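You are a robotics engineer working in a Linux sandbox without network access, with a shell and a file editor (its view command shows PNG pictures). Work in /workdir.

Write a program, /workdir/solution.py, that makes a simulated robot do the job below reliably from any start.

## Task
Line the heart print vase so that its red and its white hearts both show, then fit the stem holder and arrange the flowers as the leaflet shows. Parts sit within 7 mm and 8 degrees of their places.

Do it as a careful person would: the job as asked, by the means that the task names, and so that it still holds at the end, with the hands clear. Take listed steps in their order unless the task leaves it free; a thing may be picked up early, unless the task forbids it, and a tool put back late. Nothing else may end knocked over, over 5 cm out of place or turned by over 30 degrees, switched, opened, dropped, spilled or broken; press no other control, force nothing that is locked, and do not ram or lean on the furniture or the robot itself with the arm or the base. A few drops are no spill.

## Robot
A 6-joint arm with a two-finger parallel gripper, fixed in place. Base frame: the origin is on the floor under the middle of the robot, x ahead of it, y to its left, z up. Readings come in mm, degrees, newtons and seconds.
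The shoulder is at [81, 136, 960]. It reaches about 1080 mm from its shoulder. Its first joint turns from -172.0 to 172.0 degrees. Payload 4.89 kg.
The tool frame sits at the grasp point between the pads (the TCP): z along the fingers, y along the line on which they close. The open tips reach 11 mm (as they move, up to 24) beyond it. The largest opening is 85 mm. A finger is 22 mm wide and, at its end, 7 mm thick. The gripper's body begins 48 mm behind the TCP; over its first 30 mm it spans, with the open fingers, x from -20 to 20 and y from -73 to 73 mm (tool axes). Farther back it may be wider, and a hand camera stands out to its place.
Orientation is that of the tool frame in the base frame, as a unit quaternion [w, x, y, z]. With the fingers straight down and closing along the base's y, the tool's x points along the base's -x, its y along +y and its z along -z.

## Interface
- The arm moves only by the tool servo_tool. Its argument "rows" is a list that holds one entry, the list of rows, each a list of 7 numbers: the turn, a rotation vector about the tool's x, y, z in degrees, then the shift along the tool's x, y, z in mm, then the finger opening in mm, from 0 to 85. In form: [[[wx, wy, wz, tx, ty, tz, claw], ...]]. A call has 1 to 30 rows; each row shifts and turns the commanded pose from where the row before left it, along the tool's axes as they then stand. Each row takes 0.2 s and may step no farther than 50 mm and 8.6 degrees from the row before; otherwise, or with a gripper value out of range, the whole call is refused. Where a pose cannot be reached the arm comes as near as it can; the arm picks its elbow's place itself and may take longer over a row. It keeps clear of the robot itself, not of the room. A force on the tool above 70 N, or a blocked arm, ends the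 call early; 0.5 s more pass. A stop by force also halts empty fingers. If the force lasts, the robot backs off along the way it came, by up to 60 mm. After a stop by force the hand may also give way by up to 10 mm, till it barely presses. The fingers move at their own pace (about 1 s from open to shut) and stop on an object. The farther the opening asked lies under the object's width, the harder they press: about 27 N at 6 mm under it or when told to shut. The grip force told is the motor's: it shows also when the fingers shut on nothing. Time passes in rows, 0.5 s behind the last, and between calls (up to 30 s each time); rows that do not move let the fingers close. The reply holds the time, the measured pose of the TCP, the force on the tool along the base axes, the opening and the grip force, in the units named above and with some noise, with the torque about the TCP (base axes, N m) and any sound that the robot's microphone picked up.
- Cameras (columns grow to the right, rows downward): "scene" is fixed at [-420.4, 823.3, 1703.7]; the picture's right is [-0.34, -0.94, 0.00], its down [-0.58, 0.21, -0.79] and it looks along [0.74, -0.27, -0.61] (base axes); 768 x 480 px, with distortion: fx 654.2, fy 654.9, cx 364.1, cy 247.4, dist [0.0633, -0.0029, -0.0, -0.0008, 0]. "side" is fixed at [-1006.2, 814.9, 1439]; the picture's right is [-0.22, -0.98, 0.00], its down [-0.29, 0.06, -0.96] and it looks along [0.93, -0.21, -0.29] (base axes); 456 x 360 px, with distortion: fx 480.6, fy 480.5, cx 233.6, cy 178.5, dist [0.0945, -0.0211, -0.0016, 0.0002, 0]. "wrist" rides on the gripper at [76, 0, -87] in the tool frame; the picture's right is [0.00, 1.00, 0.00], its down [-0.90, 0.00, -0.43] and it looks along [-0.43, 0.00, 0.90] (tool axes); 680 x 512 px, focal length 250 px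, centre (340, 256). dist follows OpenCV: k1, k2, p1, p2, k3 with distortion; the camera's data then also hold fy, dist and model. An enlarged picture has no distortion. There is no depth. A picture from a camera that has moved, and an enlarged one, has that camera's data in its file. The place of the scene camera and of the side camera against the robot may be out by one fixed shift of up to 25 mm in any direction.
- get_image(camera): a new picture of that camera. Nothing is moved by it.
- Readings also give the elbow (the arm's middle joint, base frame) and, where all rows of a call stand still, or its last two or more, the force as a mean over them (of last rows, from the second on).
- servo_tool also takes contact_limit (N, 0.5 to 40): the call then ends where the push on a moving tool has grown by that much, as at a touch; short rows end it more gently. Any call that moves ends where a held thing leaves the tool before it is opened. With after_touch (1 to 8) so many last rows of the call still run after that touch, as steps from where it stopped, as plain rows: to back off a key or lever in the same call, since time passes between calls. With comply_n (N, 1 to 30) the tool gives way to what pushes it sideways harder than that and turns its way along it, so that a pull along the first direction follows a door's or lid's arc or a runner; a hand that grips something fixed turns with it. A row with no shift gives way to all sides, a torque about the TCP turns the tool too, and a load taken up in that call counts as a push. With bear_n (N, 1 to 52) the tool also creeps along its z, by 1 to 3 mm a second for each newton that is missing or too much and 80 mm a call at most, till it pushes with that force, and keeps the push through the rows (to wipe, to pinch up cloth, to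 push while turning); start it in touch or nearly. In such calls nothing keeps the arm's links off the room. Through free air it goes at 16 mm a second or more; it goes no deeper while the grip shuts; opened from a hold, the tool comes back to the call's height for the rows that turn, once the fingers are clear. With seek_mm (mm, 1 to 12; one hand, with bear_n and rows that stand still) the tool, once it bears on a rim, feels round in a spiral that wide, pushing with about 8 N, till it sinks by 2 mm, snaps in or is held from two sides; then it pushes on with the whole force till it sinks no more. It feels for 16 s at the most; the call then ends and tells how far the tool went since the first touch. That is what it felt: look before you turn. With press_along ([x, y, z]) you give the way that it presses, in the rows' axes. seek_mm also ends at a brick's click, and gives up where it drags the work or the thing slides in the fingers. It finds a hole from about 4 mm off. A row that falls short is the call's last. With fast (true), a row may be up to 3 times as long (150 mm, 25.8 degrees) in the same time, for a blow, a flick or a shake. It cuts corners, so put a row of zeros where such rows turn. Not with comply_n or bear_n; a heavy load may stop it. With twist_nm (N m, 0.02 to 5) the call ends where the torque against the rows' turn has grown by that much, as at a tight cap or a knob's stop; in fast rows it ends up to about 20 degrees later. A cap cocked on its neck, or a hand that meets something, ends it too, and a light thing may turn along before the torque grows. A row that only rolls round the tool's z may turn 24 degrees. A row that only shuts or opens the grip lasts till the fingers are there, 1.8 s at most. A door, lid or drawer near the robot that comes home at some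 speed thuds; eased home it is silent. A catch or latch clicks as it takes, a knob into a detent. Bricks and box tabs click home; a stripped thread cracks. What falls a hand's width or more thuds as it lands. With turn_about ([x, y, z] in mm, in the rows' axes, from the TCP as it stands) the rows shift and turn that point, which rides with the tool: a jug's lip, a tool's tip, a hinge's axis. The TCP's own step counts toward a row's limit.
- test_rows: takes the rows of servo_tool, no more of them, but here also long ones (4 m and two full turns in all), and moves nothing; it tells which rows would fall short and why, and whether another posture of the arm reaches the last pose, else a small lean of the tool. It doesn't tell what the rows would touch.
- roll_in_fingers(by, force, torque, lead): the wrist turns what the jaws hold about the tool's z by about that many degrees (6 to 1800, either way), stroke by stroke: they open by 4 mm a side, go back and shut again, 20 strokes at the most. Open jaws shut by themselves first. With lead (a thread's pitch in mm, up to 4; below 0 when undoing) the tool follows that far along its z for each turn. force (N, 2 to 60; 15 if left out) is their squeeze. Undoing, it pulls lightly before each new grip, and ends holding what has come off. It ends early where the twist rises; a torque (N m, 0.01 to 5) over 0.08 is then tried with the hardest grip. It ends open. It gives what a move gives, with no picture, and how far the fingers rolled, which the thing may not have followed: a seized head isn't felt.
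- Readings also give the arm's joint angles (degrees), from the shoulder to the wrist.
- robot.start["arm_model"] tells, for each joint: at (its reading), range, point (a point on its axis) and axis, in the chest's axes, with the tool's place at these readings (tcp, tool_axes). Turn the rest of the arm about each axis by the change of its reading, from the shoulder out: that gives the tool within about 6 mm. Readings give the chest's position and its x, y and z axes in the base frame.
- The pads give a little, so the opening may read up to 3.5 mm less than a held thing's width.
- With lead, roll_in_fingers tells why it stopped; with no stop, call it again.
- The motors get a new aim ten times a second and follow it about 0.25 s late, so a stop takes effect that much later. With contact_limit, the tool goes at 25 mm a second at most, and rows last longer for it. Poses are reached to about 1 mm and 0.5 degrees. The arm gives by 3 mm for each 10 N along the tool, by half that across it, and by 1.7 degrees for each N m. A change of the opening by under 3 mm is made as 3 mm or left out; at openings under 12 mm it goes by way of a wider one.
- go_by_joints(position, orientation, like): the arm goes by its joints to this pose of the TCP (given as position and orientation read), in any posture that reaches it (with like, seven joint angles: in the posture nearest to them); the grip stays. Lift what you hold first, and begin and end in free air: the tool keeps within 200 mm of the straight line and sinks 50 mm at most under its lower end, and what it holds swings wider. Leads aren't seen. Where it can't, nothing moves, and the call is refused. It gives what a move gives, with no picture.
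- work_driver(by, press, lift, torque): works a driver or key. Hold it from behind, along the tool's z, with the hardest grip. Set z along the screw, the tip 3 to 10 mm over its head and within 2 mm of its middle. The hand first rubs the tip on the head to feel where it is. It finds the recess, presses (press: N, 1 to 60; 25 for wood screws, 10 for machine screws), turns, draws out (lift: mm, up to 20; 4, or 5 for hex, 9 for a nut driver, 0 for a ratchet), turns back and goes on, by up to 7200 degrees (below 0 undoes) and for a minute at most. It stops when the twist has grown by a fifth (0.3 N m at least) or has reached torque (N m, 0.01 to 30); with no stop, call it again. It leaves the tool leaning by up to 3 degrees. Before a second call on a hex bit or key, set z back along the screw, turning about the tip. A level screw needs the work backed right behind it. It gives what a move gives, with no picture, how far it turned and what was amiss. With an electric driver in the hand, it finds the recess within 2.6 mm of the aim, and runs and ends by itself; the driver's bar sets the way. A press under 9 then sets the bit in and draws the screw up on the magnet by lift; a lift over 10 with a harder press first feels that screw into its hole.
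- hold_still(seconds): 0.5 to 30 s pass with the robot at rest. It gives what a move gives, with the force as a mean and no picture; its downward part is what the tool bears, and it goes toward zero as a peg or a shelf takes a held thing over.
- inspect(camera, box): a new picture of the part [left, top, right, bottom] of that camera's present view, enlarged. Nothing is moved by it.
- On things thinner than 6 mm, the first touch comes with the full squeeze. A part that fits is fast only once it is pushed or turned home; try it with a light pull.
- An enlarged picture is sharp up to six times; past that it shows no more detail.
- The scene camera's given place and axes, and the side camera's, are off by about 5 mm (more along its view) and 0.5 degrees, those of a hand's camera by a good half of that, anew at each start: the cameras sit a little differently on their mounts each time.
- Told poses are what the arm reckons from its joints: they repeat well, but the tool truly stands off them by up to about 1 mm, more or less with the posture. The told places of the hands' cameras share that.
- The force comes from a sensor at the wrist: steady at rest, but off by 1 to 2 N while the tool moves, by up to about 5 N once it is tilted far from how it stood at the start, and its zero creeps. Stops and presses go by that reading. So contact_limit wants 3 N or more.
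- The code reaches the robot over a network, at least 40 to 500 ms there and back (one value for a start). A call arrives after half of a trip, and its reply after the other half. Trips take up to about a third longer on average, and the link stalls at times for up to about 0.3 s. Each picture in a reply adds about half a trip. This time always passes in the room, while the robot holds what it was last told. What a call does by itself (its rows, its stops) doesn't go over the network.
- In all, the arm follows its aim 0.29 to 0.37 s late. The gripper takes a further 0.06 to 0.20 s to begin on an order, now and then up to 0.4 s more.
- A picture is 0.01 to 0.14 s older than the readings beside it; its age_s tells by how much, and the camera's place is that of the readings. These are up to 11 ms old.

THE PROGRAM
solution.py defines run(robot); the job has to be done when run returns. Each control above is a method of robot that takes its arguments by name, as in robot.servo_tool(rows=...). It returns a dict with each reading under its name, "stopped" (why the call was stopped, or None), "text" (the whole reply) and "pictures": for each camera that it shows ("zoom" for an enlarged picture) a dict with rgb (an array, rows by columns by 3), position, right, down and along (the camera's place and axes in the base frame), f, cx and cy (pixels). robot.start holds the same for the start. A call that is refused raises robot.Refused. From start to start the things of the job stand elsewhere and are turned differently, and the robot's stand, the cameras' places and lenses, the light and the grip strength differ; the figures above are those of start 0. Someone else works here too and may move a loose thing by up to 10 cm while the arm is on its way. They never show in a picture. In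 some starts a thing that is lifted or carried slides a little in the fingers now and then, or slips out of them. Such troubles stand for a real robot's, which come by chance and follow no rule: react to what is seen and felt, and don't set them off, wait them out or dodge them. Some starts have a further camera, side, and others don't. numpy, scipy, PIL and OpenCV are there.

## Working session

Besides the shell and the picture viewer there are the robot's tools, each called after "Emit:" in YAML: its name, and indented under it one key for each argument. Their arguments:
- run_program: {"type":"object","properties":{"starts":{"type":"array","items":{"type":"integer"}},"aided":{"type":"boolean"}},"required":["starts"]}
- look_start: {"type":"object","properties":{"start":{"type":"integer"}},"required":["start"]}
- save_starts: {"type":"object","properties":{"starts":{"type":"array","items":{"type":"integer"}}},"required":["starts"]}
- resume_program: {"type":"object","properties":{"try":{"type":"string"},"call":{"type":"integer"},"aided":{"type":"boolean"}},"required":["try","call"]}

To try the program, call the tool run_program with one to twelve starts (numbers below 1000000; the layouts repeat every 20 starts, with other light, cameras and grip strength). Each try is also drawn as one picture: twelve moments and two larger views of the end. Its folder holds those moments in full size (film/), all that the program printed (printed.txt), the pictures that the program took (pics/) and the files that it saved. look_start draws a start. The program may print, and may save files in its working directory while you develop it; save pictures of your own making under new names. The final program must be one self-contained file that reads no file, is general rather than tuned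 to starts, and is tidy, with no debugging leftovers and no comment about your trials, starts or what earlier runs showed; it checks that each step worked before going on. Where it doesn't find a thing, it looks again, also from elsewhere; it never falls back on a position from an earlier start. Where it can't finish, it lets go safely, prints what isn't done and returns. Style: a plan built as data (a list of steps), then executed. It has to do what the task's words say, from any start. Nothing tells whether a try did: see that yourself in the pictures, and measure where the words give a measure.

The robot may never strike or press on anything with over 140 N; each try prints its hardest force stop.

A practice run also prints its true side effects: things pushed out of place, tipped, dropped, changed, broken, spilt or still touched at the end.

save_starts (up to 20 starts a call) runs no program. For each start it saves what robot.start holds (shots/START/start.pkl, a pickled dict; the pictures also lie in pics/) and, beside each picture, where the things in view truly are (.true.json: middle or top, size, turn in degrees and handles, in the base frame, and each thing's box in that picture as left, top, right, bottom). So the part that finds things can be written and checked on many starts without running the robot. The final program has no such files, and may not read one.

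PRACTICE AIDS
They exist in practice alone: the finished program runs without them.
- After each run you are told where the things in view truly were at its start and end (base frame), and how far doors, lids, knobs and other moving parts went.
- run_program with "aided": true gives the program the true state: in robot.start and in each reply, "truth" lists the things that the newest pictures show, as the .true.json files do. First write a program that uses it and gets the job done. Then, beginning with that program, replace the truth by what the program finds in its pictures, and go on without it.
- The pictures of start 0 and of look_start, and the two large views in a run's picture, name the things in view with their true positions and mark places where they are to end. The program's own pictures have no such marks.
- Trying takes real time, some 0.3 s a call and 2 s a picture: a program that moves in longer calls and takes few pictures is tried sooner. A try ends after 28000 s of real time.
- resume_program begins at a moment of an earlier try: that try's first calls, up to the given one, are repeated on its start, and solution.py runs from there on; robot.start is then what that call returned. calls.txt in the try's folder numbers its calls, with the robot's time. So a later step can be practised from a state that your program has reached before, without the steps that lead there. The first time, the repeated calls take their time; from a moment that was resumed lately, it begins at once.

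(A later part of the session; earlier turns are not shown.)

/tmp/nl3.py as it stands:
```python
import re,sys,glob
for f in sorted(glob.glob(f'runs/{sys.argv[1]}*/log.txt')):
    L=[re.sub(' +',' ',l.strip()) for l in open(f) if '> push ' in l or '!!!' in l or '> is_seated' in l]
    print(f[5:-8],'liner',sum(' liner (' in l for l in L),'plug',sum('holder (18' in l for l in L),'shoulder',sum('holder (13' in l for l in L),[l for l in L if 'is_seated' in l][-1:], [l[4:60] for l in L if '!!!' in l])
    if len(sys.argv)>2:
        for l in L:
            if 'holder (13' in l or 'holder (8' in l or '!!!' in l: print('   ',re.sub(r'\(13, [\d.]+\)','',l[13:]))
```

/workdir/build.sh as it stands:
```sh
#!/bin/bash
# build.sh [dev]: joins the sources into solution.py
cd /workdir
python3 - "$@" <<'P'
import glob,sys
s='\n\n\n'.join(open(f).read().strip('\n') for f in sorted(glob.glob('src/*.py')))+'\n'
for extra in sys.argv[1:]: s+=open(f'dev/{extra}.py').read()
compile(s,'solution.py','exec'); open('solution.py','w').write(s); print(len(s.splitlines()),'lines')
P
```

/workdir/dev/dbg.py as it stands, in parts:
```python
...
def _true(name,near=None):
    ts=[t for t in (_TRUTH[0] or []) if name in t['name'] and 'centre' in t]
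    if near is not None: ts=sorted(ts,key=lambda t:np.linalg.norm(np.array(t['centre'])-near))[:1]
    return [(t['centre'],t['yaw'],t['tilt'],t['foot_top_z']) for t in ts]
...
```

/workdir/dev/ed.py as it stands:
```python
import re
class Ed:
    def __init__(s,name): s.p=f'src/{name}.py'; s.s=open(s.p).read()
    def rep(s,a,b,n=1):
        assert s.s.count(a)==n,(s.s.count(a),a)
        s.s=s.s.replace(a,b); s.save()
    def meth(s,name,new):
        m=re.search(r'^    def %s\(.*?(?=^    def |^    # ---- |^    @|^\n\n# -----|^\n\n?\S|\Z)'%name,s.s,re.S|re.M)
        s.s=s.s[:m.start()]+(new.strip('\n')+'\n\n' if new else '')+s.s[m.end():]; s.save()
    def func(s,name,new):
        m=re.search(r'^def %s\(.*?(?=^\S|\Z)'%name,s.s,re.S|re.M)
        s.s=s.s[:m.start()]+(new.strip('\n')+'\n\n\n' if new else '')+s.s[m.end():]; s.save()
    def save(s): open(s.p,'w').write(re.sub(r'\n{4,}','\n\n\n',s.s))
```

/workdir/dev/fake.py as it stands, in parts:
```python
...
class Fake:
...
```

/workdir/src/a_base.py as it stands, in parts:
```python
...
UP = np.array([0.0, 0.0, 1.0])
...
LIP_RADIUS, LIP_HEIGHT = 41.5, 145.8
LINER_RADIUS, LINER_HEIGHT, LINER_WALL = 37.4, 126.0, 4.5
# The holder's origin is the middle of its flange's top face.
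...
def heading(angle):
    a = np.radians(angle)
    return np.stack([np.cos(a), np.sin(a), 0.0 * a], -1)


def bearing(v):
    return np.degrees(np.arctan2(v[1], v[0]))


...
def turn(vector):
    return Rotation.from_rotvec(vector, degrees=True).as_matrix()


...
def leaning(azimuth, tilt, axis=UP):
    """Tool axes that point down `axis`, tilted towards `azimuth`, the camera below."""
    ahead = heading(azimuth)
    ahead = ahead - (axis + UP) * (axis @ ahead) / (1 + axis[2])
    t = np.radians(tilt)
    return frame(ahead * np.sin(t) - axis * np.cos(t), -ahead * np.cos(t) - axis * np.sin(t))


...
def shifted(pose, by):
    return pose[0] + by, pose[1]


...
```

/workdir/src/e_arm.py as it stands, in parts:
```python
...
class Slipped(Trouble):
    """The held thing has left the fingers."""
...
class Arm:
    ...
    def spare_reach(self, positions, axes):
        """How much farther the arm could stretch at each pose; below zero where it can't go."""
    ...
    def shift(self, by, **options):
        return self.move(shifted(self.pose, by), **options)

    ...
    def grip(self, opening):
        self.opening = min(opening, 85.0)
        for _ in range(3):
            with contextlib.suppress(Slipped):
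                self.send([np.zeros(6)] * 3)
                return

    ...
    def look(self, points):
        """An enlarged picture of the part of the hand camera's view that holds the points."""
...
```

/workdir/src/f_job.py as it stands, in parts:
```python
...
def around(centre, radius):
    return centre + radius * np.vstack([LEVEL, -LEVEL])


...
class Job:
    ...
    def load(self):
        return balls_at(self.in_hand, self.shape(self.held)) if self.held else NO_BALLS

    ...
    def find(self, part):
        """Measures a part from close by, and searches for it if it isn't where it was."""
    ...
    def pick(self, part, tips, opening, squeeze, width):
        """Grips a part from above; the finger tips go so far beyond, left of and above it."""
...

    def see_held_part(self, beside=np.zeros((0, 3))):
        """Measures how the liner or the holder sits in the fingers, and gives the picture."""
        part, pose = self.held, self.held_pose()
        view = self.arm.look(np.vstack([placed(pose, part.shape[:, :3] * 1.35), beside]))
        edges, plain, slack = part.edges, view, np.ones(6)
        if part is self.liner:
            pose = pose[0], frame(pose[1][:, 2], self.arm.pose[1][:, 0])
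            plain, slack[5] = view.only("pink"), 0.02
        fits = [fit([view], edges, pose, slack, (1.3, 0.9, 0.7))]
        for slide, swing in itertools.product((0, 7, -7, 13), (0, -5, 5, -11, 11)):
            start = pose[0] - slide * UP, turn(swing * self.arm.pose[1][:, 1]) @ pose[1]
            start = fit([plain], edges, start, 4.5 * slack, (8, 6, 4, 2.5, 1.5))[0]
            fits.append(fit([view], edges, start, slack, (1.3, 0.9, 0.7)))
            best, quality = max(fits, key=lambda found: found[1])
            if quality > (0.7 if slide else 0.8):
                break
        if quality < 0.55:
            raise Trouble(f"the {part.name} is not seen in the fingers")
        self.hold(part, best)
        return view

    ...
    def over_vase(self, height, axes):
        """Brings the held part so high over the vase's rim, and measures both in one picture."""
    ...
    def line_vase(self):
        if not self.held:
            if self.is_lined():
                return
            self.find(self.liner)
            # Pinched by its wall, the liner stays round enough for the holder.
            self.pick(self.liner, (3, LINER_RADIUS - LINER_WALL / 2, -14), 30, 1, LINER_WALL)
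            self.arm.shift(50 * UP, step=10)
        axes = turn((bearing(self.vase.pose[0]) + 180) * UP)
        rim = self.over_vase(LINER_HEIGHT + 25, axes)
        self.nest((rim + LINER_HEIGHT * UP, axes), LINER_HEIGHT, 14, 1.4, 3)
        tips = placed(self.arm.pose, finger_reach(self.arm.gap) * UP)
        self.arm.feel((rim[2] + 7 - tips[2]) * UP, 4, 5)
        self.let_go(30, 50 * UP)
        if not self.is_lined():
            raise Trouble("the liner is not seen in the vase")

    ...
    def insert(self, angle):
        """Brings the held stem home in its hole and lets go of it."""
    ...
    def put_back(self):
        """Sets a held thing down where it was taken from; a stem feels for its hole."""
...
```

View /workdir/runs/084_start110/film.png

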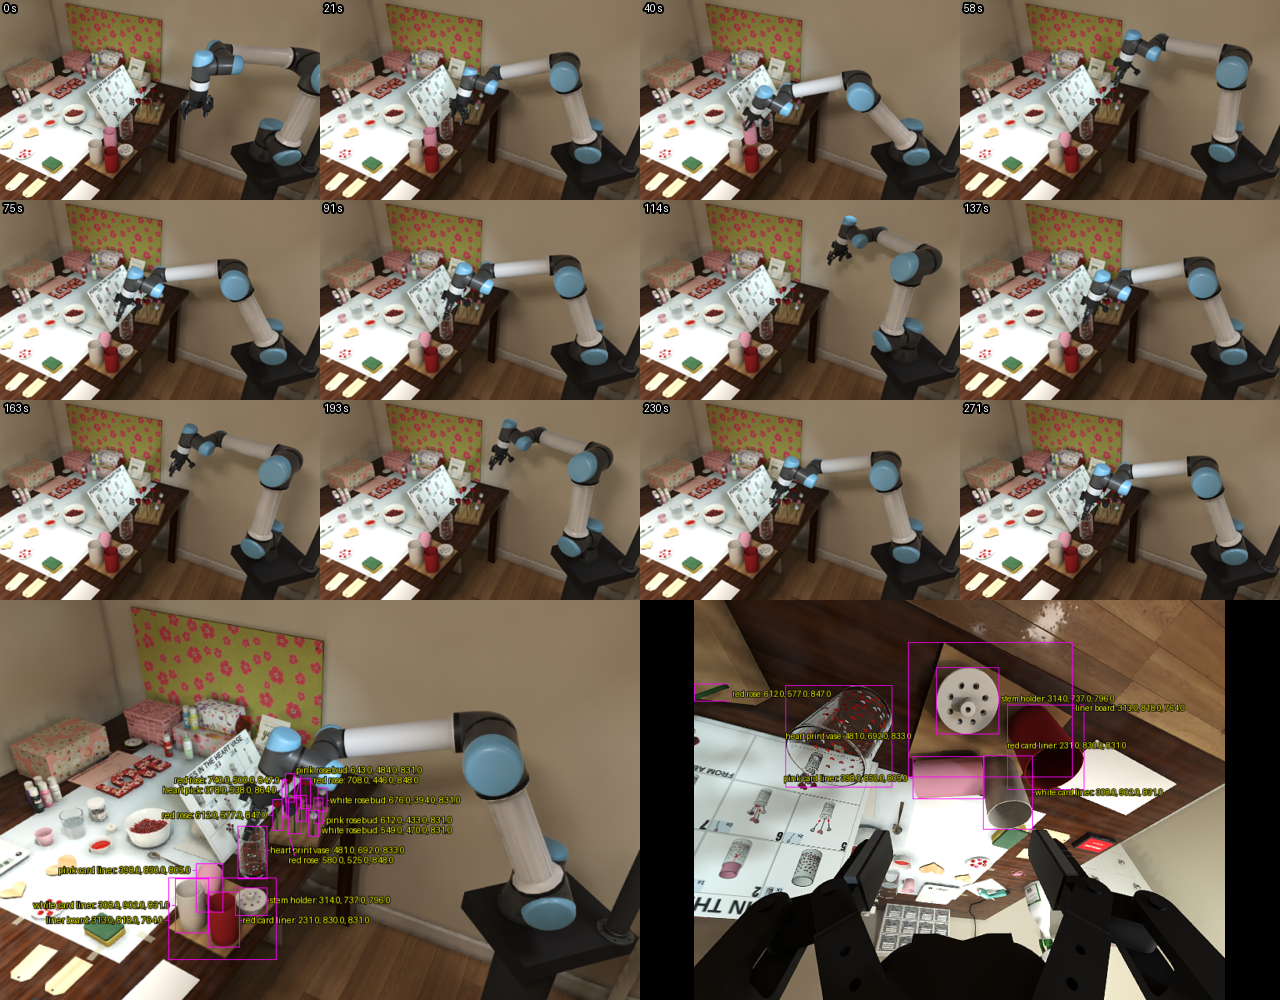

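```bash
cd /workdir && python3 - <<'P'
import sys; sys.path.insert(0,'dev')
from ed import Ed
f=Ed('f_job')
f.rep("(3, LINER_RADIUS - LINER_WALL / 2, -14), 30, 1, LINER_WALL)","(5, LINER_RADIUS - LINER_WALL / 2, -22), 30, 0, LINER_WALL)")
P
./build.sh dbg x_three; cat dev/fake.py | head -40; sed -n 150,240p src/d_stems.py
```

```text
1955 lines
import sys; sys.path.insert(0,'dev')
from ld import *
src(globals(),'src/*.py')
class Fake:
    def __init__(s,n=0): s.start=pickle.load(open(f'shots/{n}/start.pkl','rb'))
    def get_image(s,camera): return s.start
                      for w in np.radians(np.arange(-75, 76, 15))])


def heart_edges(view, pose):
    points, tangents = outline(view, pose, heart_body(), 90)
    out = np.abs(points[:, 0])
    keep = (out > 14) | ((out > 4) & (points[:, 2] < HEART.length - 25))
    return points[keep], tangents[keep]


def fit_heart(view, pose, rises):
    """The upright heart's pose, and the share of its outline that is seen."""
    fits, slack = [], (1.5, 1.5, 0.4, 1.5, 1.5, 15)
    for rise, yaw in itertools.product(rises, (0, -15, 15)):
        guess = pose[0] + rise * UP, pose[1] @ turn(yaw * UP)
        fits.append(fit([view], heart_edges, guess, slack, (6, 4, 2.5, 1.5, 1)))
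        if fits[-1][1] > 0.93:
            break
        # Print behind the heart has edges too, but is not red.
        guess = fit([view.only("red")], heart_edges, guess, slack, (6, 4, 2.5, 1.5))[0]
        fits.append(fit([view], heart_edges, guess, slack, (1.5, 1)))
    return max(fits, key=lambda found: found[1])


def trace(view, stem, kind, end, swing):
    """Follows a stem from its neck to where it ends in the picture.

    `end` is how far from the tip it should end, `swing` how far that end may be off.
    Gives the end and the neck, both on the plane through the supposed stem that faces
    the camera, and the share of the stem that was seen.
    """
    tip, axis = stem[0], stem[1][:, 2]
    side = unit(np.cross(axis, view.eye - tip))
    step, last = 0.25, kind.bare if kind.stem_colour == "green" else end + 60
    along = np.arange(end - 1.7 * swing - 5, last, step)
    across = np.arange(-swing - 12, swing + 12.01, step)
    rgb = view.sample(view.project(tip + along[:, None, None] * axis + across[:, None] * side))
    strip = likeness(rgb, kind.stem_colour)
    if kind.stem_colour == "green":     # light from warm surroundings dulls the green
        green = greenness(rgb)
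        beside = np.percentile(green, 70, axis=1, keepdims=True)
        strip = np.maximum(strip, ramp(green, -0.15, -0.03) * ramp(green - beside, 0.1, 0.22))
    core = ndimage.uniform_filter1d(strip, 15, axis=1)
    ridge = core - 0.5 * (np.roll(core, 16, 1) + np.roll(core, -16, 1))

    def columns(at_end, at_head, rows):
        share = (along[rows] - end) / (kind.length - kind.hold - end)
        offsets = np.multiply.outer(at_end, 1 - share) + np.multiply.outer(at_head, share)
        return np.clip(np.round((offsets - across[0]) / step).astype(int), 0, len(across) - 1)

    at_end, at_head = np.meshgrid(np.arange(-swing, swing + 0.1, step), np.arange(-5, 5.1, step))
    rows = np.flatnonzero(along > end + 3)[::5]
    score = ridge[rows, columns(at_end, at_head, rows)].mean(-1)
    best = np.unravel_index(ndimage.gaussian_filter(score, 1).argmax(), score.shape)
    at_end, at_head = at_end[best], at_head[best]

    rows = np.arange(len(along))
    line = columns(at_end, at_head, rows)
    middle = ndimage.uniform_filter1d(strip, 7, axis=1)[rows, line]
    level = np.percentile(middle[along > end], 75 if kind.stem_colour == "green" else 30)
    on = np.minimum(middle, level) * (ridge[rows, line] > 0.05 * level)
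    gain = on - 0.5 * level
    first = np.cumsum(np.where((gain < 0) & (along > end + swing + 4), 0.05 * gain, gain)).argmin()
    seen = float(np.mean(on[first:] > max(0.5 * level, 0.2))) * (0 < first < len(along) - 80)
    head = tip + (kind.length - kind.hold) * axis + at_head * side
    return tip + along[first] * axis + across[line[first]] * side, head, seen


def ray_to_plane(view, point, origin, normal):
    ray = point - view.eye
    return view.eye + ray * ((origin - view.eye) @ normal) / (ray @ normal)


def ray_to_sphere(view, point, centre, radius):
    """The far point where the line of sight through `point` meets a sphere."""
    ray = unit(point - view.eye)
    nearest = view.eye + ray * ((centre - view.eye) @ ray)
    return nearest + ray * np.sqrt(max(radius ** 2 - np.sum((nearest - centre) ** 2), 0))


def neck_shift(view, tip, axis, kind):
    """How much farther up a supposed stem than expected its colour gives way to the head's."""
    side, sight = unit(np.cross(axis, view.eye - tip)), unit(view.eye - tip - kind.neck * axis)
    hidden = kind.collar * (sight @ axis) / np.linalg.norm(np.cross(sight, axis))
    shifts = np.arange(-18, 18, 0.2)
    points = tip + (kind.neck - hidden + shifts)[:, None] * axis
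    across = np.linspace(-1.2, 1.2, 9)[:, None] * side
    rgb = view.sample(view.project(points[:, None] + across)).mean(1)
    hue = np.clip(np.log((rgb[:, 1] + 4) / (rgb[:, 0] + 4)), -0.7, 0.7)
    hue = ndimage.grey_closing(hue, 65, mode="nearest")     # a glimpse past the stem is no head
    return shifts[ndimage.gaussian_filter1d(hue, 4, order=1).argmin()]
```

Emit:
run_program:
  starts: [110]
  aided: true

```text
start 110: the program ran to its end; ended at 113 s after 80 calls; force stops 0; side effects: none; picture: runs/085_start110/film.png
truly, at the start (base frame, mm): heart print vase middle [481.0, 692.0, 833.0], turned 22.0 degrees; pink card liner middle [394.0, 807.0, 831.0], turned -49.0 degrees; stem holder middle [314.0, 737.0, 796.0], turned -49.0 degrees; heart pick middle [678.0, 538.0, 864.0], turned -31.0 degrees; red rose middle [612.0, 577.0, 847.0], turned -31.0 degrees; white rosebud middle [549.0, 470.0, 831.0], turned -31.0 degrees; red rose middle [740.0, 500.0, 847.0], turned -31.0 degrees; pink rosebud middle [612.0, 433.0, 831.0], turned -31.0 degrees; red rose middle [580.0, 525.0, 848.0], turned -31.0 degrees; white rosebud middle [676.0, 394.0, 831.0], turned -31.0 degrees; red rose middle [708.0, 446.0, 848.0], turned -31.0 degrees; pink rosebud middle [643.0, 484.0, 831.0], turned -31.0 degrees
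truly, at the end (base frame, mm): heart print vase middle [481.0, 692.0, 833.0], turned 22.0 degrees; pink card liner middle [480.0, 691.0, 835.0], turned -51.0 degrees; stem holder middle [480.0, 692.0, 903.0], turned -34.0 degrees; heart pick middle [678.0, 538.0, 864.0], turned -31.0 degrees; red rose middle [612.0, 577.0, 847.0], turned -31.0 degrees; white rosebud middle [549.0, 470.0, 831.0], turned -31.0 degrees; red rose middle [740.0, 500.0, 847.0], turned -31.0 degrees; pink rosebud middle [612.0, 433.0, 831.0], turned -31.0 degrees; red rose middle [580.0, 525.0, 848.0], turned -31.0 degrees; white rosebud middle [676.0, 394.0, 831.0], turned -31.0 degrees; red rose middle [708.0, 446.0, 848.0], turned -31.0 degrees; pink rosebud middle [643.0, 484.0, 831.0], turned -31.0 degrees; red card liner middle [231.0, 830.0, 831.0], turned -49.0 degrees; liner board middle [313.0, 818.0, 764.0], turned -49.0 degrees; white card liner middle [313.0, 900.0, 831.0], turned -49.0 degrees; stem block middle [644.0, 485.0, 780.0], turned -31.0 degrees
All done.
```

```bash
cd /workdir && awk '/=== step 1/{c++} /=== step 2/{c++} c==1' runs/085_start110/log.txt | awk '/feel<pick/{p=1} p' | grep -v "vase_edges\|heart_print\|inspect" | sed 's/  */ /g' | cut -c1-175 | head -34;  python3 /tmp/nl3.py 085 v | cut -c1-150
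```

```text
 26 37.4 feel<pick<line_vase 10 [361.8 823.3 893.8] F [-0.5 1.7 -1. ] g 30.4 0.0 
 > fit liner_edges [393.5 806.9 893.6] d[ 0. -0.1 -0.4] turn[-0. 0.1 0. ] q=0.98 
 > fit liner_edges [393.5 806.9 893.6] d[ 0.3 0.1 -0.4] turn[-0.1 0. 0. ] q=0.98 
 28 39.7 grip<pick<line_vase 3 [361.8 823.3 893.6] F [-0.3 1.7 -1. ] g 5.1 32.7 
 29 41.7 line_vase 6 [361.7 823.5 943.9] F [-0.3 1.6 -1.7] g 5.1 32.3 
 > route [ 515. 807. 1106.] [ 449. 708. 1056.] (0.7s)
 30 45.2 travel<over_vase<line_vase 10 [ 449. 707.6 1055.9] F [ 0.2 1.8 -1.4] g 5.1 31.8 
 > fit liner_edges [ 480.2 692.7 1056.3] d[-0.7 0.9 0.4] turn[-1.2 -0.5 -0. ] q=0.83 
 > fit liner_edges [ 479.8 692.8 1056.8] d[-1.2 0.9 0.9] turn[-1.2 -0.6 0. ] q=0.85 
 > fit liner_edges [ 479.6 692.6 1057. ] d[-0.2 -0.1 0.2] turn[ 0. -0.1 0. ] q=0.96 
 > see_held_part in hand [ -5.1 -33.7 1.2] axis [-24.7 1.4 -51.7] | at [ 479.6 692.6 1057. ] mid [ 479.6 692.6 1057. ] true [([481.0, 691.0, 995.0], -49.0, 2, [930.0, 1060.0])
 > lip_centre [481.1 691.7 905. ] d[ 0.4 -0.4 0.1] 0.40 
 32 46.7 settle<probe<nest 2 [ 450.5 707.1 1035.7] F [ 0.2 1.5 -1.3] g 5.1 32.2 
 33 49.7 feel<push<probe 11 [ 450.5 707.5 1015.1] F [-0.2 1.4 -1.4] g 5.1 32.6 
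 > fit liner_edges [ 481.5 692.3 1015.3] d[ 0.4 -0.3 -0.1] turn[ 0.3 -0. 0. ] q=0.87 
 > fit liner_edges [ 481.8 692.5 1015.2] d[ 0.6 -0.1 -0.3] turn[ 0.3 -0.1 0. ] q=0.83 
 > fit liner_edges [ 481.6 692.3 1015.3] d[-0.2 -0.2 0.1] turn[-0.1 0.1 0. ] q=0.88 
 > see_held_part in hand [ -5.1 -34.2 1.3] axis [-24.5 1.2 -51.8] | at [ 481.6 692.3 1015.3] mid [ 481.6 692.3 1015.3] true [([482.0, 692.0, 953.0], -49.0, 1, [889.0, 1017.0])
 > push liner (21, 3.0) z104.3 xy[0.5 0.6] lean[ 0. -0.1] al2.2 T [481 692 833]y22t0 [482 692 953]y-49t1 [314 737 796]y-49t0 
 > nest in at [ 0. 0.9 -15.5] 
 35 54.3 feel<line_vase 17 [449.6 707.3 933.5] F [-0.1 1.7 -1.3] g 5.1 32.1 
 36 56.1 grip<let_go<line_vase 3 [449.6 707.3 933.6] F [-0.1 1.9 -0.8] g 30.0 0.1 
 37 57.6 let_go<line_vase 4 [449.4 706.6 983.8] F [-0.3 2. -1.5] g 30.0 0.0 
 > route [ 443. 637. 1031.] 
 38 59.0 travel<view<find 3 [ 443.6 636.7 1030.4] F [-0.4 1.6 -1.2] g 84.7 0.0 
 > fit liner_outline [479.6 690.4 897.5] d[-1.3 -1.3 -0.5] turn[ 0.6 -0.3 -0. ] q=0.86 
 > is_lined True 
085_start110 liner 1 plug 1 shoulder 3 ['> is_seated True [-1.1 -0.2 6.8] (0.6s)'] []
     (13.0, 13.0) z3.4 xy[ 1.7 -0.4] lean[-2.3 -0.3] al2.2 T [481 691 833]y22t0 [481 691 836]y-50t1 [483 692 907]y-34t2
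     (13.0, 13.65) z2.9 xy[ 0.4 -0. ] lean[-2.4 -2.7] al2.5 T [481 692 833]y22t0 [481 692 836]y-50t1 [482 692 906]y-34t3
     (13.0, 14.3) z0.0 xy[-0.9 -0.4] lean[-0.3 -0.1] al2.8 T [481 691 833]y22t0 [480 691 835]y-51t0 [481 692 904]y-34t0
     (8, 14) z0.3 xy[-0.9 -0.3] lean[-0.3 -0.2] al2.8 T [481 692 833]y22t0 [480 691 835]y-51t0 [481 692 904]y-34t0
```

```bash
cd /workdir && python3 - <<'P'
import sys; sys.path.insert(0,'dev')
from fake import *
import json
j=Job(Fake())
for n in range(0,20,2):
    T=json.load(open(glob.glob(f'shots/{n}/pics/*scene*.true.json')[0]))
    T=T if isinstance(T,list) else T.get('things',T)
    c=[t for t in T if t['name']=='pink card liner'][0]; c=np.array(c.get('centre',c.get('middle')))
    out=[]
    for more in (0,80):
        p=np.append(c[:2],894)+more*heading(bearing(c)); az=bearing(p)-10; ax=leaning(az,25)
        g=p+turn(az*UP)@np.array([5,35,-22])-24*ax[:,2]
        out.append([int(j.arm.spare_reach(g+h*UP,ax)) for h in (0,50,110,165)])
    print(n,c,out)
P
```

```text
Traceback (most recent call last):
  File "<stdin>", line 4, in <module>
  File "/workdir/src/f_job.py", line 79, in __init__
    self.faults = Trouble, robot.Refused, ValueError, LookupError, cv2.error
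                           ^^^^^^^^^^^^^
AttributeError: 'Fake' object has no attribute 'Refused'
```

```bash
cd /workdir && sed -i 's/^class Fake:/class Fake:\n    Refused=OSError/' dev/fake.py && python3 - <<'P'
import sys; sys.path.insert(0,'dev')
from fake import *
j=Job(Fake())
for c in ((416,848),(394,807),(424,788)):
    c=np.array(c,float); out=[]
    for more in (0,80):
        p=np.append(c[:2],894)+more*heading(bearing(c)); az=bearing(p)-10; ax=leaning(az,25)
        g=p+turn(az*UP)@np.array([5,35,-22])-24*ax[:,2]
        out.append([int(j.arm.spare_reach(g+h*UP,ax)) for h in (0,50,110,165)])
    print(c,out)
P
```

```text
[416. 848.] [[84, 75, 60, 42], [5, -2, -16, -33]]
[394. 807.] [[130, 121, 104, 85], [51, 42, 27, 10]]
[424. 788.] [[136, 126, 110, 90], [56, 48, 33, 16]]
```

```bash
cd /workdir && python3 - <<'P'
import sys; sys.path.insert(0,'dev')
from ed import Ed
f=Ed('f_job')
f.rep("            self.arm.shift(50 * UP, step=10)\n","            self.lift()\n",2)
f.rep('''    def see_held_part(self''','''    def lift(self):
        """Takes the held part straight up, to over the vase's height if the arm reaches so far."""
        rises = [rise for rise in range(50, 161, 10)
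                 if self.arm.spare_reach(*shifted(self.arm.pose, rise * UP)) > 8]
        self.arm.shift(max(rises, default=50) * UP, step=10)

    def see_held_part(self''')
P
cat > dev/x_cycle.py <<'P'

def _cycle(j):
    for n in range(7):
        j.find(j.liner)
        j.pick(j.liner, (5, LINER_RADIUS - LINER_WALL / 2, -22), 30, 0, LINER_WALL); g=j.arm.gap
        j.lift()
        j.over_vase(LINER_HEIGHT + 25, turn((bearing(j.vase.pose[0]) + 180) * UP))
        print(f'{g}/{j.arm.gap}',j.in_hand[0].round().astype(int),(j.in_hand[1][:2,2]*57.3).round().astype(int),end='; ')
        j.liner.pose=j.liner.pose[0],turn(7*UP)@j.liner.pose[1]
        j.put_back()
PLAN=[PLAN[0],('cycle',_cycle,()),*PLAN[1:3]]
P
./build.sh dbg x_cycle
```

```text
1970 lines
```

Emit:
run_program:
  starts: [171,110,47,168,169,114]
  aided: true

```text
start 171: the program ran to its end; ended at 427 s after 234 calls; force stops 0; side effects: none; picture: runs/086_start171/film.png
truly, at the start (base frame, mm): heart print vase middle [517.0, 645.0, 833.0], turned 43.0 degrees; pink card liner middle [401.0, 827.0, 831.0], turned -37.0 degrees; stem holder middle [337.0, 742.0, 796.0], turned -37.0 degrees; heart pick middle [675.0, 549.0, 864.0], turned -30.0 degrees; red rose middle [608.0, 587.0, 847.0], turned -30.0 degrees; white rosebud middle [548.0, 478.0, 831.0], turned -30.0 degrees; red rose middle [739.0, 513.0, 847.0], turned -30.0 degrees; pink rosebud middle [611.0, 442.0, 831.0], turned -30.0 degrees; red rose middle [577.0, 533.0, 848.0], turned -30.0 degrees; white rosebud middle [677.0, 405.0, 831.0], turned -30.0 degrees; red rose middle [707.0, 457.0, 848.0], turned -30.0 degrees; pink rosebud middle [642.0, 495.0, 831.0], turned -30.0 degrees
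truly, at the end (base frame, mm): heart print vase middle [517.0, 645.0, 833.0], turned 43.0 degrees; pink card liner middle [516.0, 645.0, 836.0], turned -33.0 degrees; stem holder middle [516.0, 646.0, 903.0], turned -38.0 degrees; heart pick middle [675.0, 549.0, 864.0], turned -30.0 degrees; red rose middle [608.0, 587.0, 847.0], turned -30.0 degrees; white rosebud middle [548.0, 478.0, 831.0], turned -30.0 degrees; red rose middle [739.0, 513.0, 847.0], turned -30.0 degrees; pink rosebud middle [611.0, 442.0, 831.0], turned -30.0 degrees; red rose middle [577.0, 533.0, 848.0], turned -30.0 degrees; white rosebud middle [677.0, 405.0, 831.0], turned -30.0 degrees; red rose middle [707.0, 457.0, 848.0], turned -30.0 degrees; pink rosebud middle [642.0, 495.0, 831.0], turned -30.0 degrees; stem block middle [642.0, 495.0, 780.0], turned -30.0 degrees; leaflet middle [771.0, 700.0, 893.0], turned -45.0 degrees; red card liner middle [237.0, 816.0, 831.0], turned -37.0 degrees; liner board middle [319.0, 821.0, 764.0], turned -37.0 degrees
5.2/5.2 [ -5 -35   2] [-25   0]; 5.2/5.2 [ -4 -35   1] [-25   1]; 5.7/5.2 [ -5 -35   2] [-24   1]; Trying to cycle: the pink liner is not where it was.
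5.2/4.7 [ -4 -34   2] [-24   0]; 5.2/5.2 [ -4 -35   2] [-24   1]; 5.7/5.7 [ -5 -35   1] [-24   1]; 5.7/5.7 [ -4 -35   1] [-25   1]; 5.2/5.2 [ -6 -35   1] [-24   1]; 5.2/5.2 [ -4 -35   2] [-24   1]; 5.7/5.2 [ -4 -34   2] [-24   1]; All done.

start 110: the program ran to its end; ended at 433 s after 261 calls; force stops 0; side effects: none; picture: runs/086_start110/film.png
truly, at the start (base frame, mm): heart print vase middle [481.0, 692.0, 833.0], turned 22.0 degrees; pink card liner middle [394.0, 807.0, 831.0], turned -49.0 degrees; stem holder middle [314.0, 737.0, 796.0], turned -49.0 degrees; heart pick middle [678.0, 538.0, 864.0], turned -31.0 degrees; red rose middle [612.0, 577.0, 847.0], turned -31.0 degrees; white rosebud middle [549.0, 470.0, 831.0], turned -31.0 degrees; red rose middle [740.0, 500.0, 847.0], turned -31.0 degrees; pink rosebud middle [612.0, 433.0, 831.0], turned -31.0 degrees; red rose middle [580.0, 525.0, 848.0], turned -31.0 degrees; white rosebud middle [676.0, 394.0, 831.0], turned -31.0 degrees; red rose middle [708.0, 446.0, 848.0], turned -31.0 degrees; pink rosebud middle [643.0, 484.0, 831.0], turned -31.0 degrees
truly, at the end (base frame, mm): heart print vase middle [481.0, 692.0, 833.0], turned 22.0 degrees; pink card liner middle [482.0, 692.0, 836.0], turned -5.0 degrees; stem holder middle [482.0, 692.0, 903.0], turned -34.0 degrees; heart pick middle [678.0, 538.0, 864.0], turned -31.0 degrees; red rose middle [612.0, 577.0, 847.0], turned -31.0 degrees; white rosebud middle [549.0, 470.0, 831.0], turned -31.0 degrees; red rose middle [740.0, 500.0, 847.0], turned -31.0 degrees; pink rosebud middle [612.0, 433.0, 831.0], turned -31.0 degrees; red rose middle [580.0, 525.0, 848.0], turned -31.0 degrees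; white rosebud middle [676.0, 394.0, 831.0], turned -31.0 degrees; red rose middle [708.0, 446.0, 848.0], turned -31.0 degrees; pink rosebud middle [643.0, 484.0, 831.0], turned -31.0 degrees; red card liner middle [231.0, 830.0, 831.0], turned -49.0 degrees; white card liner middle [313.0, 900.0, 831.0], turned -49.0 degrees; liner board middle [313.0, 818.0, 764.0], turned -49.0 degrees; leaflet middle [751.0, 706.0, 893.0], turned -44.0 degrees
5.1/5.1 [ -6 -34   1] [-25   1]; 5.1/5.1 [ -6 -34   2] [-24   1]; 5.1/5.1 [ -6 -34   1] [-24   1]; 5.1/5.1 [ -4 -34   1] [-25   1]; Trying to cycle: the pink liner is not where it was.
5.1/5.1 [ -6 -34   2] [-24   1]; 5.1/5.1 [ -5 -34   1] [-25   1]; 5.1/5.1 [ -4 -34   1] [-24   1]; 5.1/5.1 [ -5 -34   1] [-25   1]; 5.1/5.1 [ -5 -34   2] [-23   1]; 5.1/4.8 [ -4 -34   2] [-22   1]; 5.1/5.1 [ -5 -34   2] [-24   1]; All done.

start 47: the program ran to its end; ended at 284 s after 181 calls; force stops 0; side effects: none; picture: runs/086_start47/film.png
truly, at the start (base frame, mm): heart print vase middle [528.0, 685.0, 833.0], turned 50.0 degrees; pink card liner middle [401.0, 814.0, 831.0], turned -48.0 degrees; stem holder middle [322.0, 743.0, 796.0], turned -48.0 degrees; heart pick middle [695.0, 521.0, 864.0], turned -57.0 degrees; red rose middle [652.0, 585.0, 847.0], turned -57.0 degrees; white rosebud middle [549.0, 516.0, 831.0], turned -57.0 degrees; red rose middle [734.0, 459.0, 847.0], turned -57.0 degrees; pink rosebud middle [589.0, 454.0, 830.0], turned -57.0 degrees; red rose middle [601.0, 552.0, 848.0], turned -57.0 degrees; white rosebud middle [630.0, 392.0, 830.0], turned -57.0 degrees; red rose middle [681.0, 425.0, 848.0], turned -57.0 degrees; pink rosebud middle [640.0, 488.0, 831.0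], turned -57.0 degrees
truly, at the end (base frame, mm): heart print vase middle [529.0, 685.0, 833.0], turned 50.0 degrees; pink card liner middle [528.0, 685.0, 836.0], turned 0.0 degrees; stem holder middle [529.0, 686.0, 903.0], turned -37.0 degrees; heart pick middle [695.0, 521.0, 864.0], turned -57.0 degrees; red rose middle [652.0, 585.0, 847.0], turned -57.0 degrees; white rosebud middle [549.0, 516.0, 831.0], turned -57.0 degrees; red rose middle [734.0, 459.0, 847.0], turned -57.0 degrees; pink rosebud middle [589.0, 454.0, 830.0], turned -57.0 degrees; red rose middle [601.0, 552.0, 848.0], turned -57.0 degrees; white rosebud middle [630.0, 392.0, 830.0], turned -57.0 degrees; red rose middle [681.0, 425.0, 848.0], turned -57.0 degrees; pink rosebud middle [640.0, 488.0, 831.0], turned -57.0 degrees; leaflet middle [754.0, 709.0, 893.0], turned -45.0 degrees; stem block middle [641.0, 488.0, 780.0], turned -57.0 degrees; liner board middle [319.0, 824.0, 764.0], turned -48.0 degrees; red card liner middle [237.0, 834.0, 831.0], turned -48.0 degrees
5.5/4.8 [ -5 -35   2] [-20   1]; 5.3/4.8 [ -5 -35   3] [-22   0]; 5.5/5.5 [ -5 -35   1] [-24   1]; 5.5/5.5 [ -7 -35   1] [-25   1]; 5.5/5.5 [ -5 -35   1] [-25   1]; 5.3/5.3 [ -6 -34   2] [-25   1]; 5.5/4.8 [ -4 -35   3] [-21   1]; All done.

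start 168: the program ran to its end; ended at 327 s after 181 calls; force stops 0; side effects: none; picture: runs/086_start168/film.png
truly, at the start (base frame, mm): heart print vase middle [554.0, 676.0, 833.0], turned 59.0 degrees; pink card liner middle [421.0, 787.0, 831.0], turned -48.0 degrees; stem holder middle [343.0, 716.0, 796.0], turned -48.0 degrees; heart pick middle [705.0, 533.0, 864.0], turned -52.0 degrees; red rose middle [657.0, 592.0, 847.0], turned -52.0 degrees; white rosebud middle [560.0, 515.0, 831.0], turned -52.0 degrees; red rose middle [750.0, 475.0, 847.0], turned -52.0 degrees; pink rosebud middle [606.0, 456.0, 830.0], turned -52.0 degrees; red rose middle [609.0, 555.0, 848.0], turned -52.0 degrees; white rosebud middle [653.0, 398.0, 830.0], turned -52.0 degrees; red rose middle [700.0, 436.0, 848.0], turned -52.0 degrees; pink rosebud middle [654.0, 495.0, 831.0], turned -52.0 degrees
truly, at the end (base frame, mm): heart print vase middle [554.0, 676.0, 833.0], turned 59.0 degrees; pink card liner middle [553.0, 675.0, 836.0], turned -26.0 degrees; stem holder middle [554.0, 675.0, 903.0], turned -39.0 degrees; heart pick middle [705.0, 533.0, 864.0], turned -52.0 degrees; red rose middle [657.0, 592.0, 847.0], turned -52.0 degrees; white rosebud middle [560.0, 515.0, 831.0], turned -52.0 degrees; red rose middle [750.0, 475.0, 847.0], turned -52.0 degrees; pink rosebud middle [606.0, 456.0, 830.0], turned -52.0 degrees; red rose middle [609.0, 555.0, 848.0], turned -52.0 degrees; white rosebud middle [653.0, 398.0, 830.0], turned -52.0 degrees; red rose middle [700.0, 436.0, 848.0], turned -52.0 degrees; pink rosebud middle [654.0, 495.0, 831.0], turned -52.0 degrees; leaflet middle [771.0, 700.0, 893.0], turned -45.0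 degrees; stem block middle [655.0, 495.0, 780.0], turned -52.0 degrees; white card liner middle [338.0, 879.0, 831.0], turned -48.0 degrees; liner board middle [340.0, 797.0, 764.0], turned -48.0 degrees
5.6/5.6 [ -6 -34   1] [-25   1]; 4.8/4.8 [ -5 -34   2] [-25   0]; 4.8/4.8 [ -5 -34   2] [-22   1]; 5.3/4.8 [ -5 -34   2] [-22   1]; 5.6/5.6 [ -5 -34   1] [-25   1]; 5.3/5.3 [ -6 -34   2] [-25   1]; 5.3/5.3 [ -6 -34   1] [-24   1]; All done.

start 169: the program ran to its end; ended at 308 s after 183 calls; force stops 0; side effects: none; picture: runs/086_start169/film.png
truly, at the start (base frame, mm): heart print vase middle [552.0, 660.0, 833.0], turned 51.0 degrees; pink card liner middle [388.0, 834.0, 831.0], turned -49.0 degrees; stem holder middle [308.0, 765.0, 796.0], turned -49.0 degrees; heart pick middle [697.0, 527.0, 864.0], turned -56.0 degrees; red rose middle [653.0, 590.0, 847.0], turned -56.0 degrees; white rosebud middle [551.0, 519.0, 831.0], turned -56.0 degrees; red rose middle [738.0, 466.0, 847.0], turned -56.0 degrees; pink rosebud middle [593.0, 458.0, 831.0], turned -56.0 degrees; red rose middle [603.0, 556.0, 848.0], turned -56.0 degrees; white rosebud middle [635.0, 397.0, 831.0], turned -56.0 degrees; red rose middle [685.0, 430.0, 848.0], turned -56.0 degrees; pink rosebud middle [643.0, 493.0, 831.0], turned -56.0 degrees
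truly, at the end (base frame, mm): heart print vase middle [552.0, 660.0, 833.0], turned 52.0 degrees; pink card liner middle [551.0, 660.0, 836.0], turned -43.0 degrees; stem holder middle [551.0, 660.0, 903.0], turned -39.0 degrees; heart pick middle [697.0, 527.0, 864.0], turned -56.0 degrees; red rose middle [653.0, 590.0, 847.0], turned -56.0 degrees; white rosebud middle [551.0, 519.0, 831.0], turned -56.0 degrees; red rose middle [738.0, 466.0, 847.0], turned -56.0 degrees; pink rosebud middle [593.0, 458.0, 831.0], turned -56.0 degrees; red rose middle [603.0, 556.0, 848.0], turned -56.0 degrees; white rosebud middle [635.0, 397.0, 831.0], turned -56.0 degrees; red rose middle [685.0, 430.0, 848.0], turned -56.0 degrees; pink rosebud middle [643.0, 493.0, 831.0], turned -56.0 degrees; stem block middle [644.0, 493.0, 780.0], turned -56.0 degrees; leaflet middle [784.0, 680.0, 893.0], turned -45.0 degrees; liner board middle [307.0, 846.0, 764.0], turned -49.0 degrees; red card liner middle [225.0, 857.0, 831.0], turned -49.0 degrees
4.8/4.8 [ -5 -35   1] [-24   1]; 5.3/5.3 [ -4 -35   1] [-22   1]; 5.3/5.3 [ -5 -35   1] [-24   1]; 5.3/5.3 [ -6 -35   2] [-25   1]; 5.3/5.3 [ -5 -35   1] [-24   2]; 5.3/5.3 [ -5 -35   1] [-24   1]; 5.3/5.3 [ -4 -35   1] [-24   1]; All done.

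start 114: the program ran to its end; ended at 348 s after 192 calls; force stops 0; side effects: none; picture: runs/086_start114/film.png
truly, at the start (base frame, mm): heart print vase middle [498.0, 699.0, 833.0], turned 32.0 degrees; pink card liner middle [396.0, 812.0, 831.0], turned -45.0 degrees; stem holder middle [322.0, 736.0, 796.0], turned -45.0 degrees; heart pick middle [709.0, 535.0, 864.0], turned -50.0 degrees; red rose middle [659.0, 594.0, 847.0], turned -50.0 degrees; white rosebud middle [564.0, 514.0, 831.0], turned -51.0 degrees; red rose middle [755.0, 478.0, 847.0], turned -50.0 degrees; pink rosebud middle [611.0, 457.0, 831.0], turned -50.0 degrees; red rose middle [612.0, 555.0, 848.0], turned -51.0 degrees; white rosebud middle [659.0, 400.0, 831.0], turned -50.0 degrees; red rose middle [706.0, 438.0, 848.0], turned -51.0 degrees; pink rosebud middle [658.0, 496.0, 831.0], turned -51.0 degrees
truly, at the end (base frame, mm): heart print vase middle [498.0, 699.0, 833.0], turned 32.0 degrees; pink card liner middle [498.0, 698.0, 836.0], turned -23.0 degrees; stem holder middle [498.0, 699.0, 903.0], turned -36.0 degrees; heart pick middle [709.0, 535.0, 864.0], turned -50.0 degrees; red rose middle [659.0, 594.0, 847.0], turned -50.0 degrees; white rosebud middle [564.0, 514.0, 831.0], turned -51.0 degrees; red rose middle [755.0, 478.0, 847.0], turned -50.0 degrees; pink rosebud middle [611.0, 457.0, 831.0], turned -50.0 degrees; red rose middle [612.0, 555.0, 848.0], turned -51.0 degrees; white rosebud middle [659.0, 400.0, 831.0], turned -50.0 degrees; red rose middle [706.0, 438.0, 848.0], turned -51.0 degrees; pink rosebud middle [658.0, 496.0, 831.0], turned -51.0 degrees; red card liner middle [232.0, 823.0, 831.0], turned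 -45.0 degrees; liner board middle [314.0, 817.0, 764.0], turned -45.0 degrees; white card liner middle [308.0, 899.0, 831.0], turned -45.0 degrees; stem block middle [659.0, 496.0, 780.0], turned -50.0 degrees
5.8/4.7 [ -5 -35   1] [-22   1]; 5.0/4.7 [ -4 -34   3] [-24   0]; 5.0/5.0 [ -4 -35   1] [-24   1]; 5.8/5.0 [ -5 -35   2] [-25   1]; 5.8/5.8 [ -5 -35   1] [-25   1]; 5.0/5.0 [ -4 -35   2] [-23   0]; 5.0/5.0 [ -5 -34   1] [-25   1]; All done.
```

```bash
cd /workdir && sed -i 's/LINER_WALL = 37.4, 126.0, 4.5/LINER_WALL = 37.4, 126.0, 5.0/' src/a_base.py && cp -r src dev/src_086; cat > dev/x_drop.py <<'P'

_H={'pink liner':[25,60,100],'stem holder':[30,70,120]}
_lift=Job.lift
def _drop(j):
    hs=_H[j.held.name]
    if not hs: return _lift(j)
    h=hs.pop(0); j.arm.shift(h*UP,step=10); o=j.arm.opening; j.arm.grip(o+22); j.arm.grip(o)
    j.arm.look(around(j.held.pose[0],100)); print(h,_true(j.held.name.replace('pink','pink card')))
    raise Slipped('test')
Job.lift=_drop
PLAN=PLAN[:3]
P
./build.sh dbg x_drop
```

```text
1970 lines
```

Emit:
run_program:
  starts: [171,47,168]
  aided: true

```text
start 171: the program ran to its end; ended at 280 s after 183 calls; force stops 0; side effects: none; picture: runs/087_start171/film.png
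truly, at the start (base frame, mm): heart print vase middle [517.0, 645.0, 833.0], turned 43.0 degrees; pink card liner middle [401.0, 827.0, 831.0], turned -37.0 degrees; stem holder middle [337.0, 742.0, 796.0], turned -37.0 degrees; heart pick middle [675.0, 549.0, 864.0], turned -30.0 degrees; red rose middle [608.0, 587.0, 847.0], turned -30.0 degrees; white rosebud middle [548.0, 478.0, 831.0], turned -30.0 degrees; red rose middle [739.0, 513.0, 847.0], turned -30.0 degrees; pink rosebud middle [611.0, 442.0, 831.0], turned -30.0 degrees; red rose middle [577.0, 533.0, 848.0], turned -30.0 degrees; white rosebud middle [677.0, 405.0, 831.0], turned -30.0 degrees; red rose middle [707.0, 457.0, 848.0], turned -30.0 degrees; pink rosebud middle [642.0, 495.0, 831.0], turned -30.0 degrees
truly, at the end (base frame, mm): heart print vase middle [517.0, 645.0, 833.0], turned 43.0 degrees; pink card liner middle [517.0, 646.0, 836.0], turned -114.0 degrees; stem holder middle [517.0, 644.0, 903.0], turned -38.0 degrees; heart pick middle [675.0, 549.0, 864.0], turned -30.0 degrees; red rose middle [608.0, 587.0, 847.0], turned -30.0 degrees; white rosebud middle [548.0, 478.0, 831.0], turned -30.0 degrees; red rose middle [739.0, 513.0, 847.0], turned -30.0 degrees; pink rosebud middle [611.0, 442.0, 831.0], turned -30.0 degrees; red rose middle [577.0, 533.0, 848.0], turned -30.0 degrees; white rosebud middle [677.0, 405.0, 831.0], turned -30.0 degrees; red rose middle [707.0, 457.0, 848.0], turned -30.0 degrees; pink rosebud middle [642.0, 495.0, 831.0], turned -30.0 degrees; stem block middle [642.0, 495.0, 780.0], turned -30.0 degrees; leaflet middle [771.0, 700.0, 893.0], turned -45.0 degrees; red card liner middle [237.0, 816.0, 831.0], turned -37.0 degrees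; liner board middle [319.0, 821.0, 764.0], turned -37.0 degrees
25 [([401.0, 825.0, 832.0], -39.0, 1, [768.0, 897.0])]
Trying to line the vase with the pink liner: test.
60 [([390.0, 837.0, 831.0], -42.0, 0, [768.0, 895.0])]
Trying to line the vase with the pink liner: test.
100 [([369.0, 838.0, 831.0], -44.0, 0, [768.0, 895.0])]
Trying to line the vase with the pink liner: test.
30 [([337.0, 742.0, 796.0], -35.0, 0, [768.0, 824.0])]
Trying to fit the stem holder: test.
70 [([337.0, 743.0, 796.0], -36.0, 0, [768.0, 824.0])]
Trying to fit the stem holder: test.
120 [([337.0, 743.0, 796.0], -35.0, 0, [768.0, 824.0])]
Trying to fit the stem holder: test.
All done.

start 47: the program ran to its end; ended at 359 s after 265 calls; force stops 0; side effects: none; picture: runs/087_start47/film.png
truly, at the start (base frame, mm): heart print vase middle [528.0, 685.0, 833.0], turned 50.0 degrees; pink card liner middle [401.0, 814.0, 831.0], turned -48.0 degrees; stem holder middle [322.0, 743.0, 796.0], turned -48.0 degrees; heart pick middle [695.0, 521.0, 864.0], turned -57.0 degrees; red rose middle [652.0, 585.0, 847.0], turned -57.0 degrees; white rosebud middle [549.0, 516.0, 831.0], turned -57.0 degrees; red rose middle [734.0, 459.0, 847.0], turned -57.0 degrees; pink rosebud middle [589.0, 454.0, 830.0], turned -57.0 degrees; red rose middle [601.0, 552.0, 848.0], turned -57.0 degrees; white rosebud middle [630.0, 392.0, 830.0], turned -57.0 degrees; red rose middle [681.0, 425.0, 848.0], turned -57.0 degrees; pink rosebud middle [640.0, 488.0, 831.0], turned -57.0 degrees
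truly, at the end (base frame, mm): heart print vase middle [529.0, 685.0, 833.0], turned 50.0 degrees; pink card liner middle [529.0, 684.0, 836.0], turned -99.0 degrees; stem holder middle [529.0, 685.0, 903.0], turned -38.0 degrees; heart pick middle [695.0, 521.0, 864.0], turned -57.0 degrees; red rose middle [652.0, 585.0, 847.0], turned -57.0 degrees; white rosebud middle [549.0, 516.0, 831.0], turned -57.0 degrees; red rose middle [734.0, 459.0, 847.0], turned -57.0 degrees; pink rosebud middle [589.0, 454.0, 830.0], turned -57.0 degrees; red rose middle [601.0, 552.0, 848.0], turned -57.0 degrees; white rosebud middle [630.0, 392.0, 830.0], turned -57.0 degrees; red rose middle [681.0, 425.0, 848.0], turned -57.0 degrees; pink rosebud middle [640.0, 488.0, 831.0], turned -57.0 degrees; leaflet middle [754.0, 709.0, 893.0], turned -45.0 degrees; stem block middle [641.0, 488.0, 780.0], turned -57.0 degrees; liner board middle [319.0, 824.0, 764.0], turned -48.0 degrees; red card liner middle [238.0, 834.0, 831.0], turned -48.0 degrees
25 [([404.0, 813.0, 833.0], -44.0, 2, [768.0, 899.0])]
Trying to line the vase with the pink liner: test.
Trying to line the vase with the pink liner: it is not seen over the vase.
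60 [([359.0, 823.0, 831.0], -51.0, 0, [768.0, 895.0])]
Trying to line the vase with the pink liner: test.
Trying to line the vase with the pink liner: the pink liner is not where it was.
100 [([371.0, 823.0, 831.0], -50.0, 0, [768.0, 895.0])]
Trying to line the vase with the pink liner: test.
30 [([332.0, 744.0, 796.0], -43.0, 0, [768.0, 824.0])]
Trying to fit the stem holder: test.
70 [([331.0, 745.0, 796.0], -47.0, 0, [768.0, 824.0])]
Trying to fit the stem holder: test.
120 [([340.0, 745.0, 796.0], -42.0, 0, [768.0, 824.0])]
Trying to fit the stem holder: test.
All done.

start 168: the program ran to its end; ended at 280 s after 170 calls; force stops 0; side effects: none; picture: runs/087_start168/film.png
truly, at the start (base frame, mm): heart print vase middle [554.0, 676.0, 833.0], turned 59.0 degrees; pink card liner middle [421.0, 787.0, 831.0], turned -48.0 degrees; stem holder middle [343.0, 716.0, 796.0], turned -48.0 degrees; heart pick middle [705.0, 533.0, 864.0], turned -52.0 degrees; red rose middle [657.0, 592.0, 847.0], turned -52.0 degrees; white rosebud middle [560.0, 515.0, 831.0], turned -52.0 degrees; red rose middle [750.0, 475.0, 847.0], turned -52.0 degrees; pink rosebud middle [606.0, 456.0, 830.0], turned -52.0 degrees; red rose middle [609.0, 555.0, 848.0], turned -52.0 degrees; white rosebud middle [653.0, 398.0, 830.0], turned -52.0 degrees; red rose middle [700.0, 436.0, 848.0], turned -52.0 degrees; pink rosebud middle [654.0, 495.0, 831.0], turned -52.0 degrees
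truly, at the end (base frame, mm): heart print vase middle [554.0, 676.0, 833.0], turned 59.0 degrees; pink card liner middle [554.0, 677.0, 836.0], turned -122.0 degrees; stem holder middle [554.0, 676.0, 903.0], turned -39.0 degrees; heart pick middle [705.0, 533.0, 864.0], turned -52.0 degrees; red rose middle [657.0, 592.0, 847.0], turned -52.0 degrees; white rosebud middle [560.0, 515.0, 831.0], turned -52.0 degrees; red rose middle [750.0, 475.0, 847.0], turned -52.0 degrees; pink rosebud middle [606.0, 456.0, 830.0], turned -52.0 degrees; red rose middle [609.0, 555.0, 848.0], turned -52.0 degrees; white rosebud middle [653.0, 398.0, 830.0], turned -52.0 degrees; red rose middle [700.0, 436.0, 848.0], turned -52.0 degrees; pink rosebud middle [654.0, 495.0, 831.0], turned -52.0 degrees; leaflet middle [771.0, 700.0, 893.0], turned -45.0 degrees; stem block middle [655.0, 495.0, 780.0], turned -52.0 degrees; white card liner middle [338.0, 879.0, 831.0], turned -48.0 degrees; liner board middle [340.0, 797.0, 764.0], turned -48.0 degrees
25 [([418.0, 779.0, 832.0], -57.0, 0, [768.0, 895.0])]
Trying to line the vase with the pink liner: test.
60 [([412.0, 796.0, 831.0], -59.0, 0, [768.0, 895.0])]
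Trying to line the vase with the pink liner: test.
100 [([391.0, 807.0, 831.0], -63.0, 0, [768.0, 895.0])]
Trying to line the vase with the pink liner: test.
30 [([344.0, 715.0, 796.0], -46.0, 0, [768.0, 824.0])]
Trying to fit the stem holder: test.
70 [([343.0, 716.0, 796.0], -47.0, 0, [768.0, 824.0])]
Trying to fit the stem holder: test.
120 [([342.0, 715.0, 796.0], -47.0, 0, [768.0, 824.0])]
Trying to fit the stem holder: test.
All done.
```

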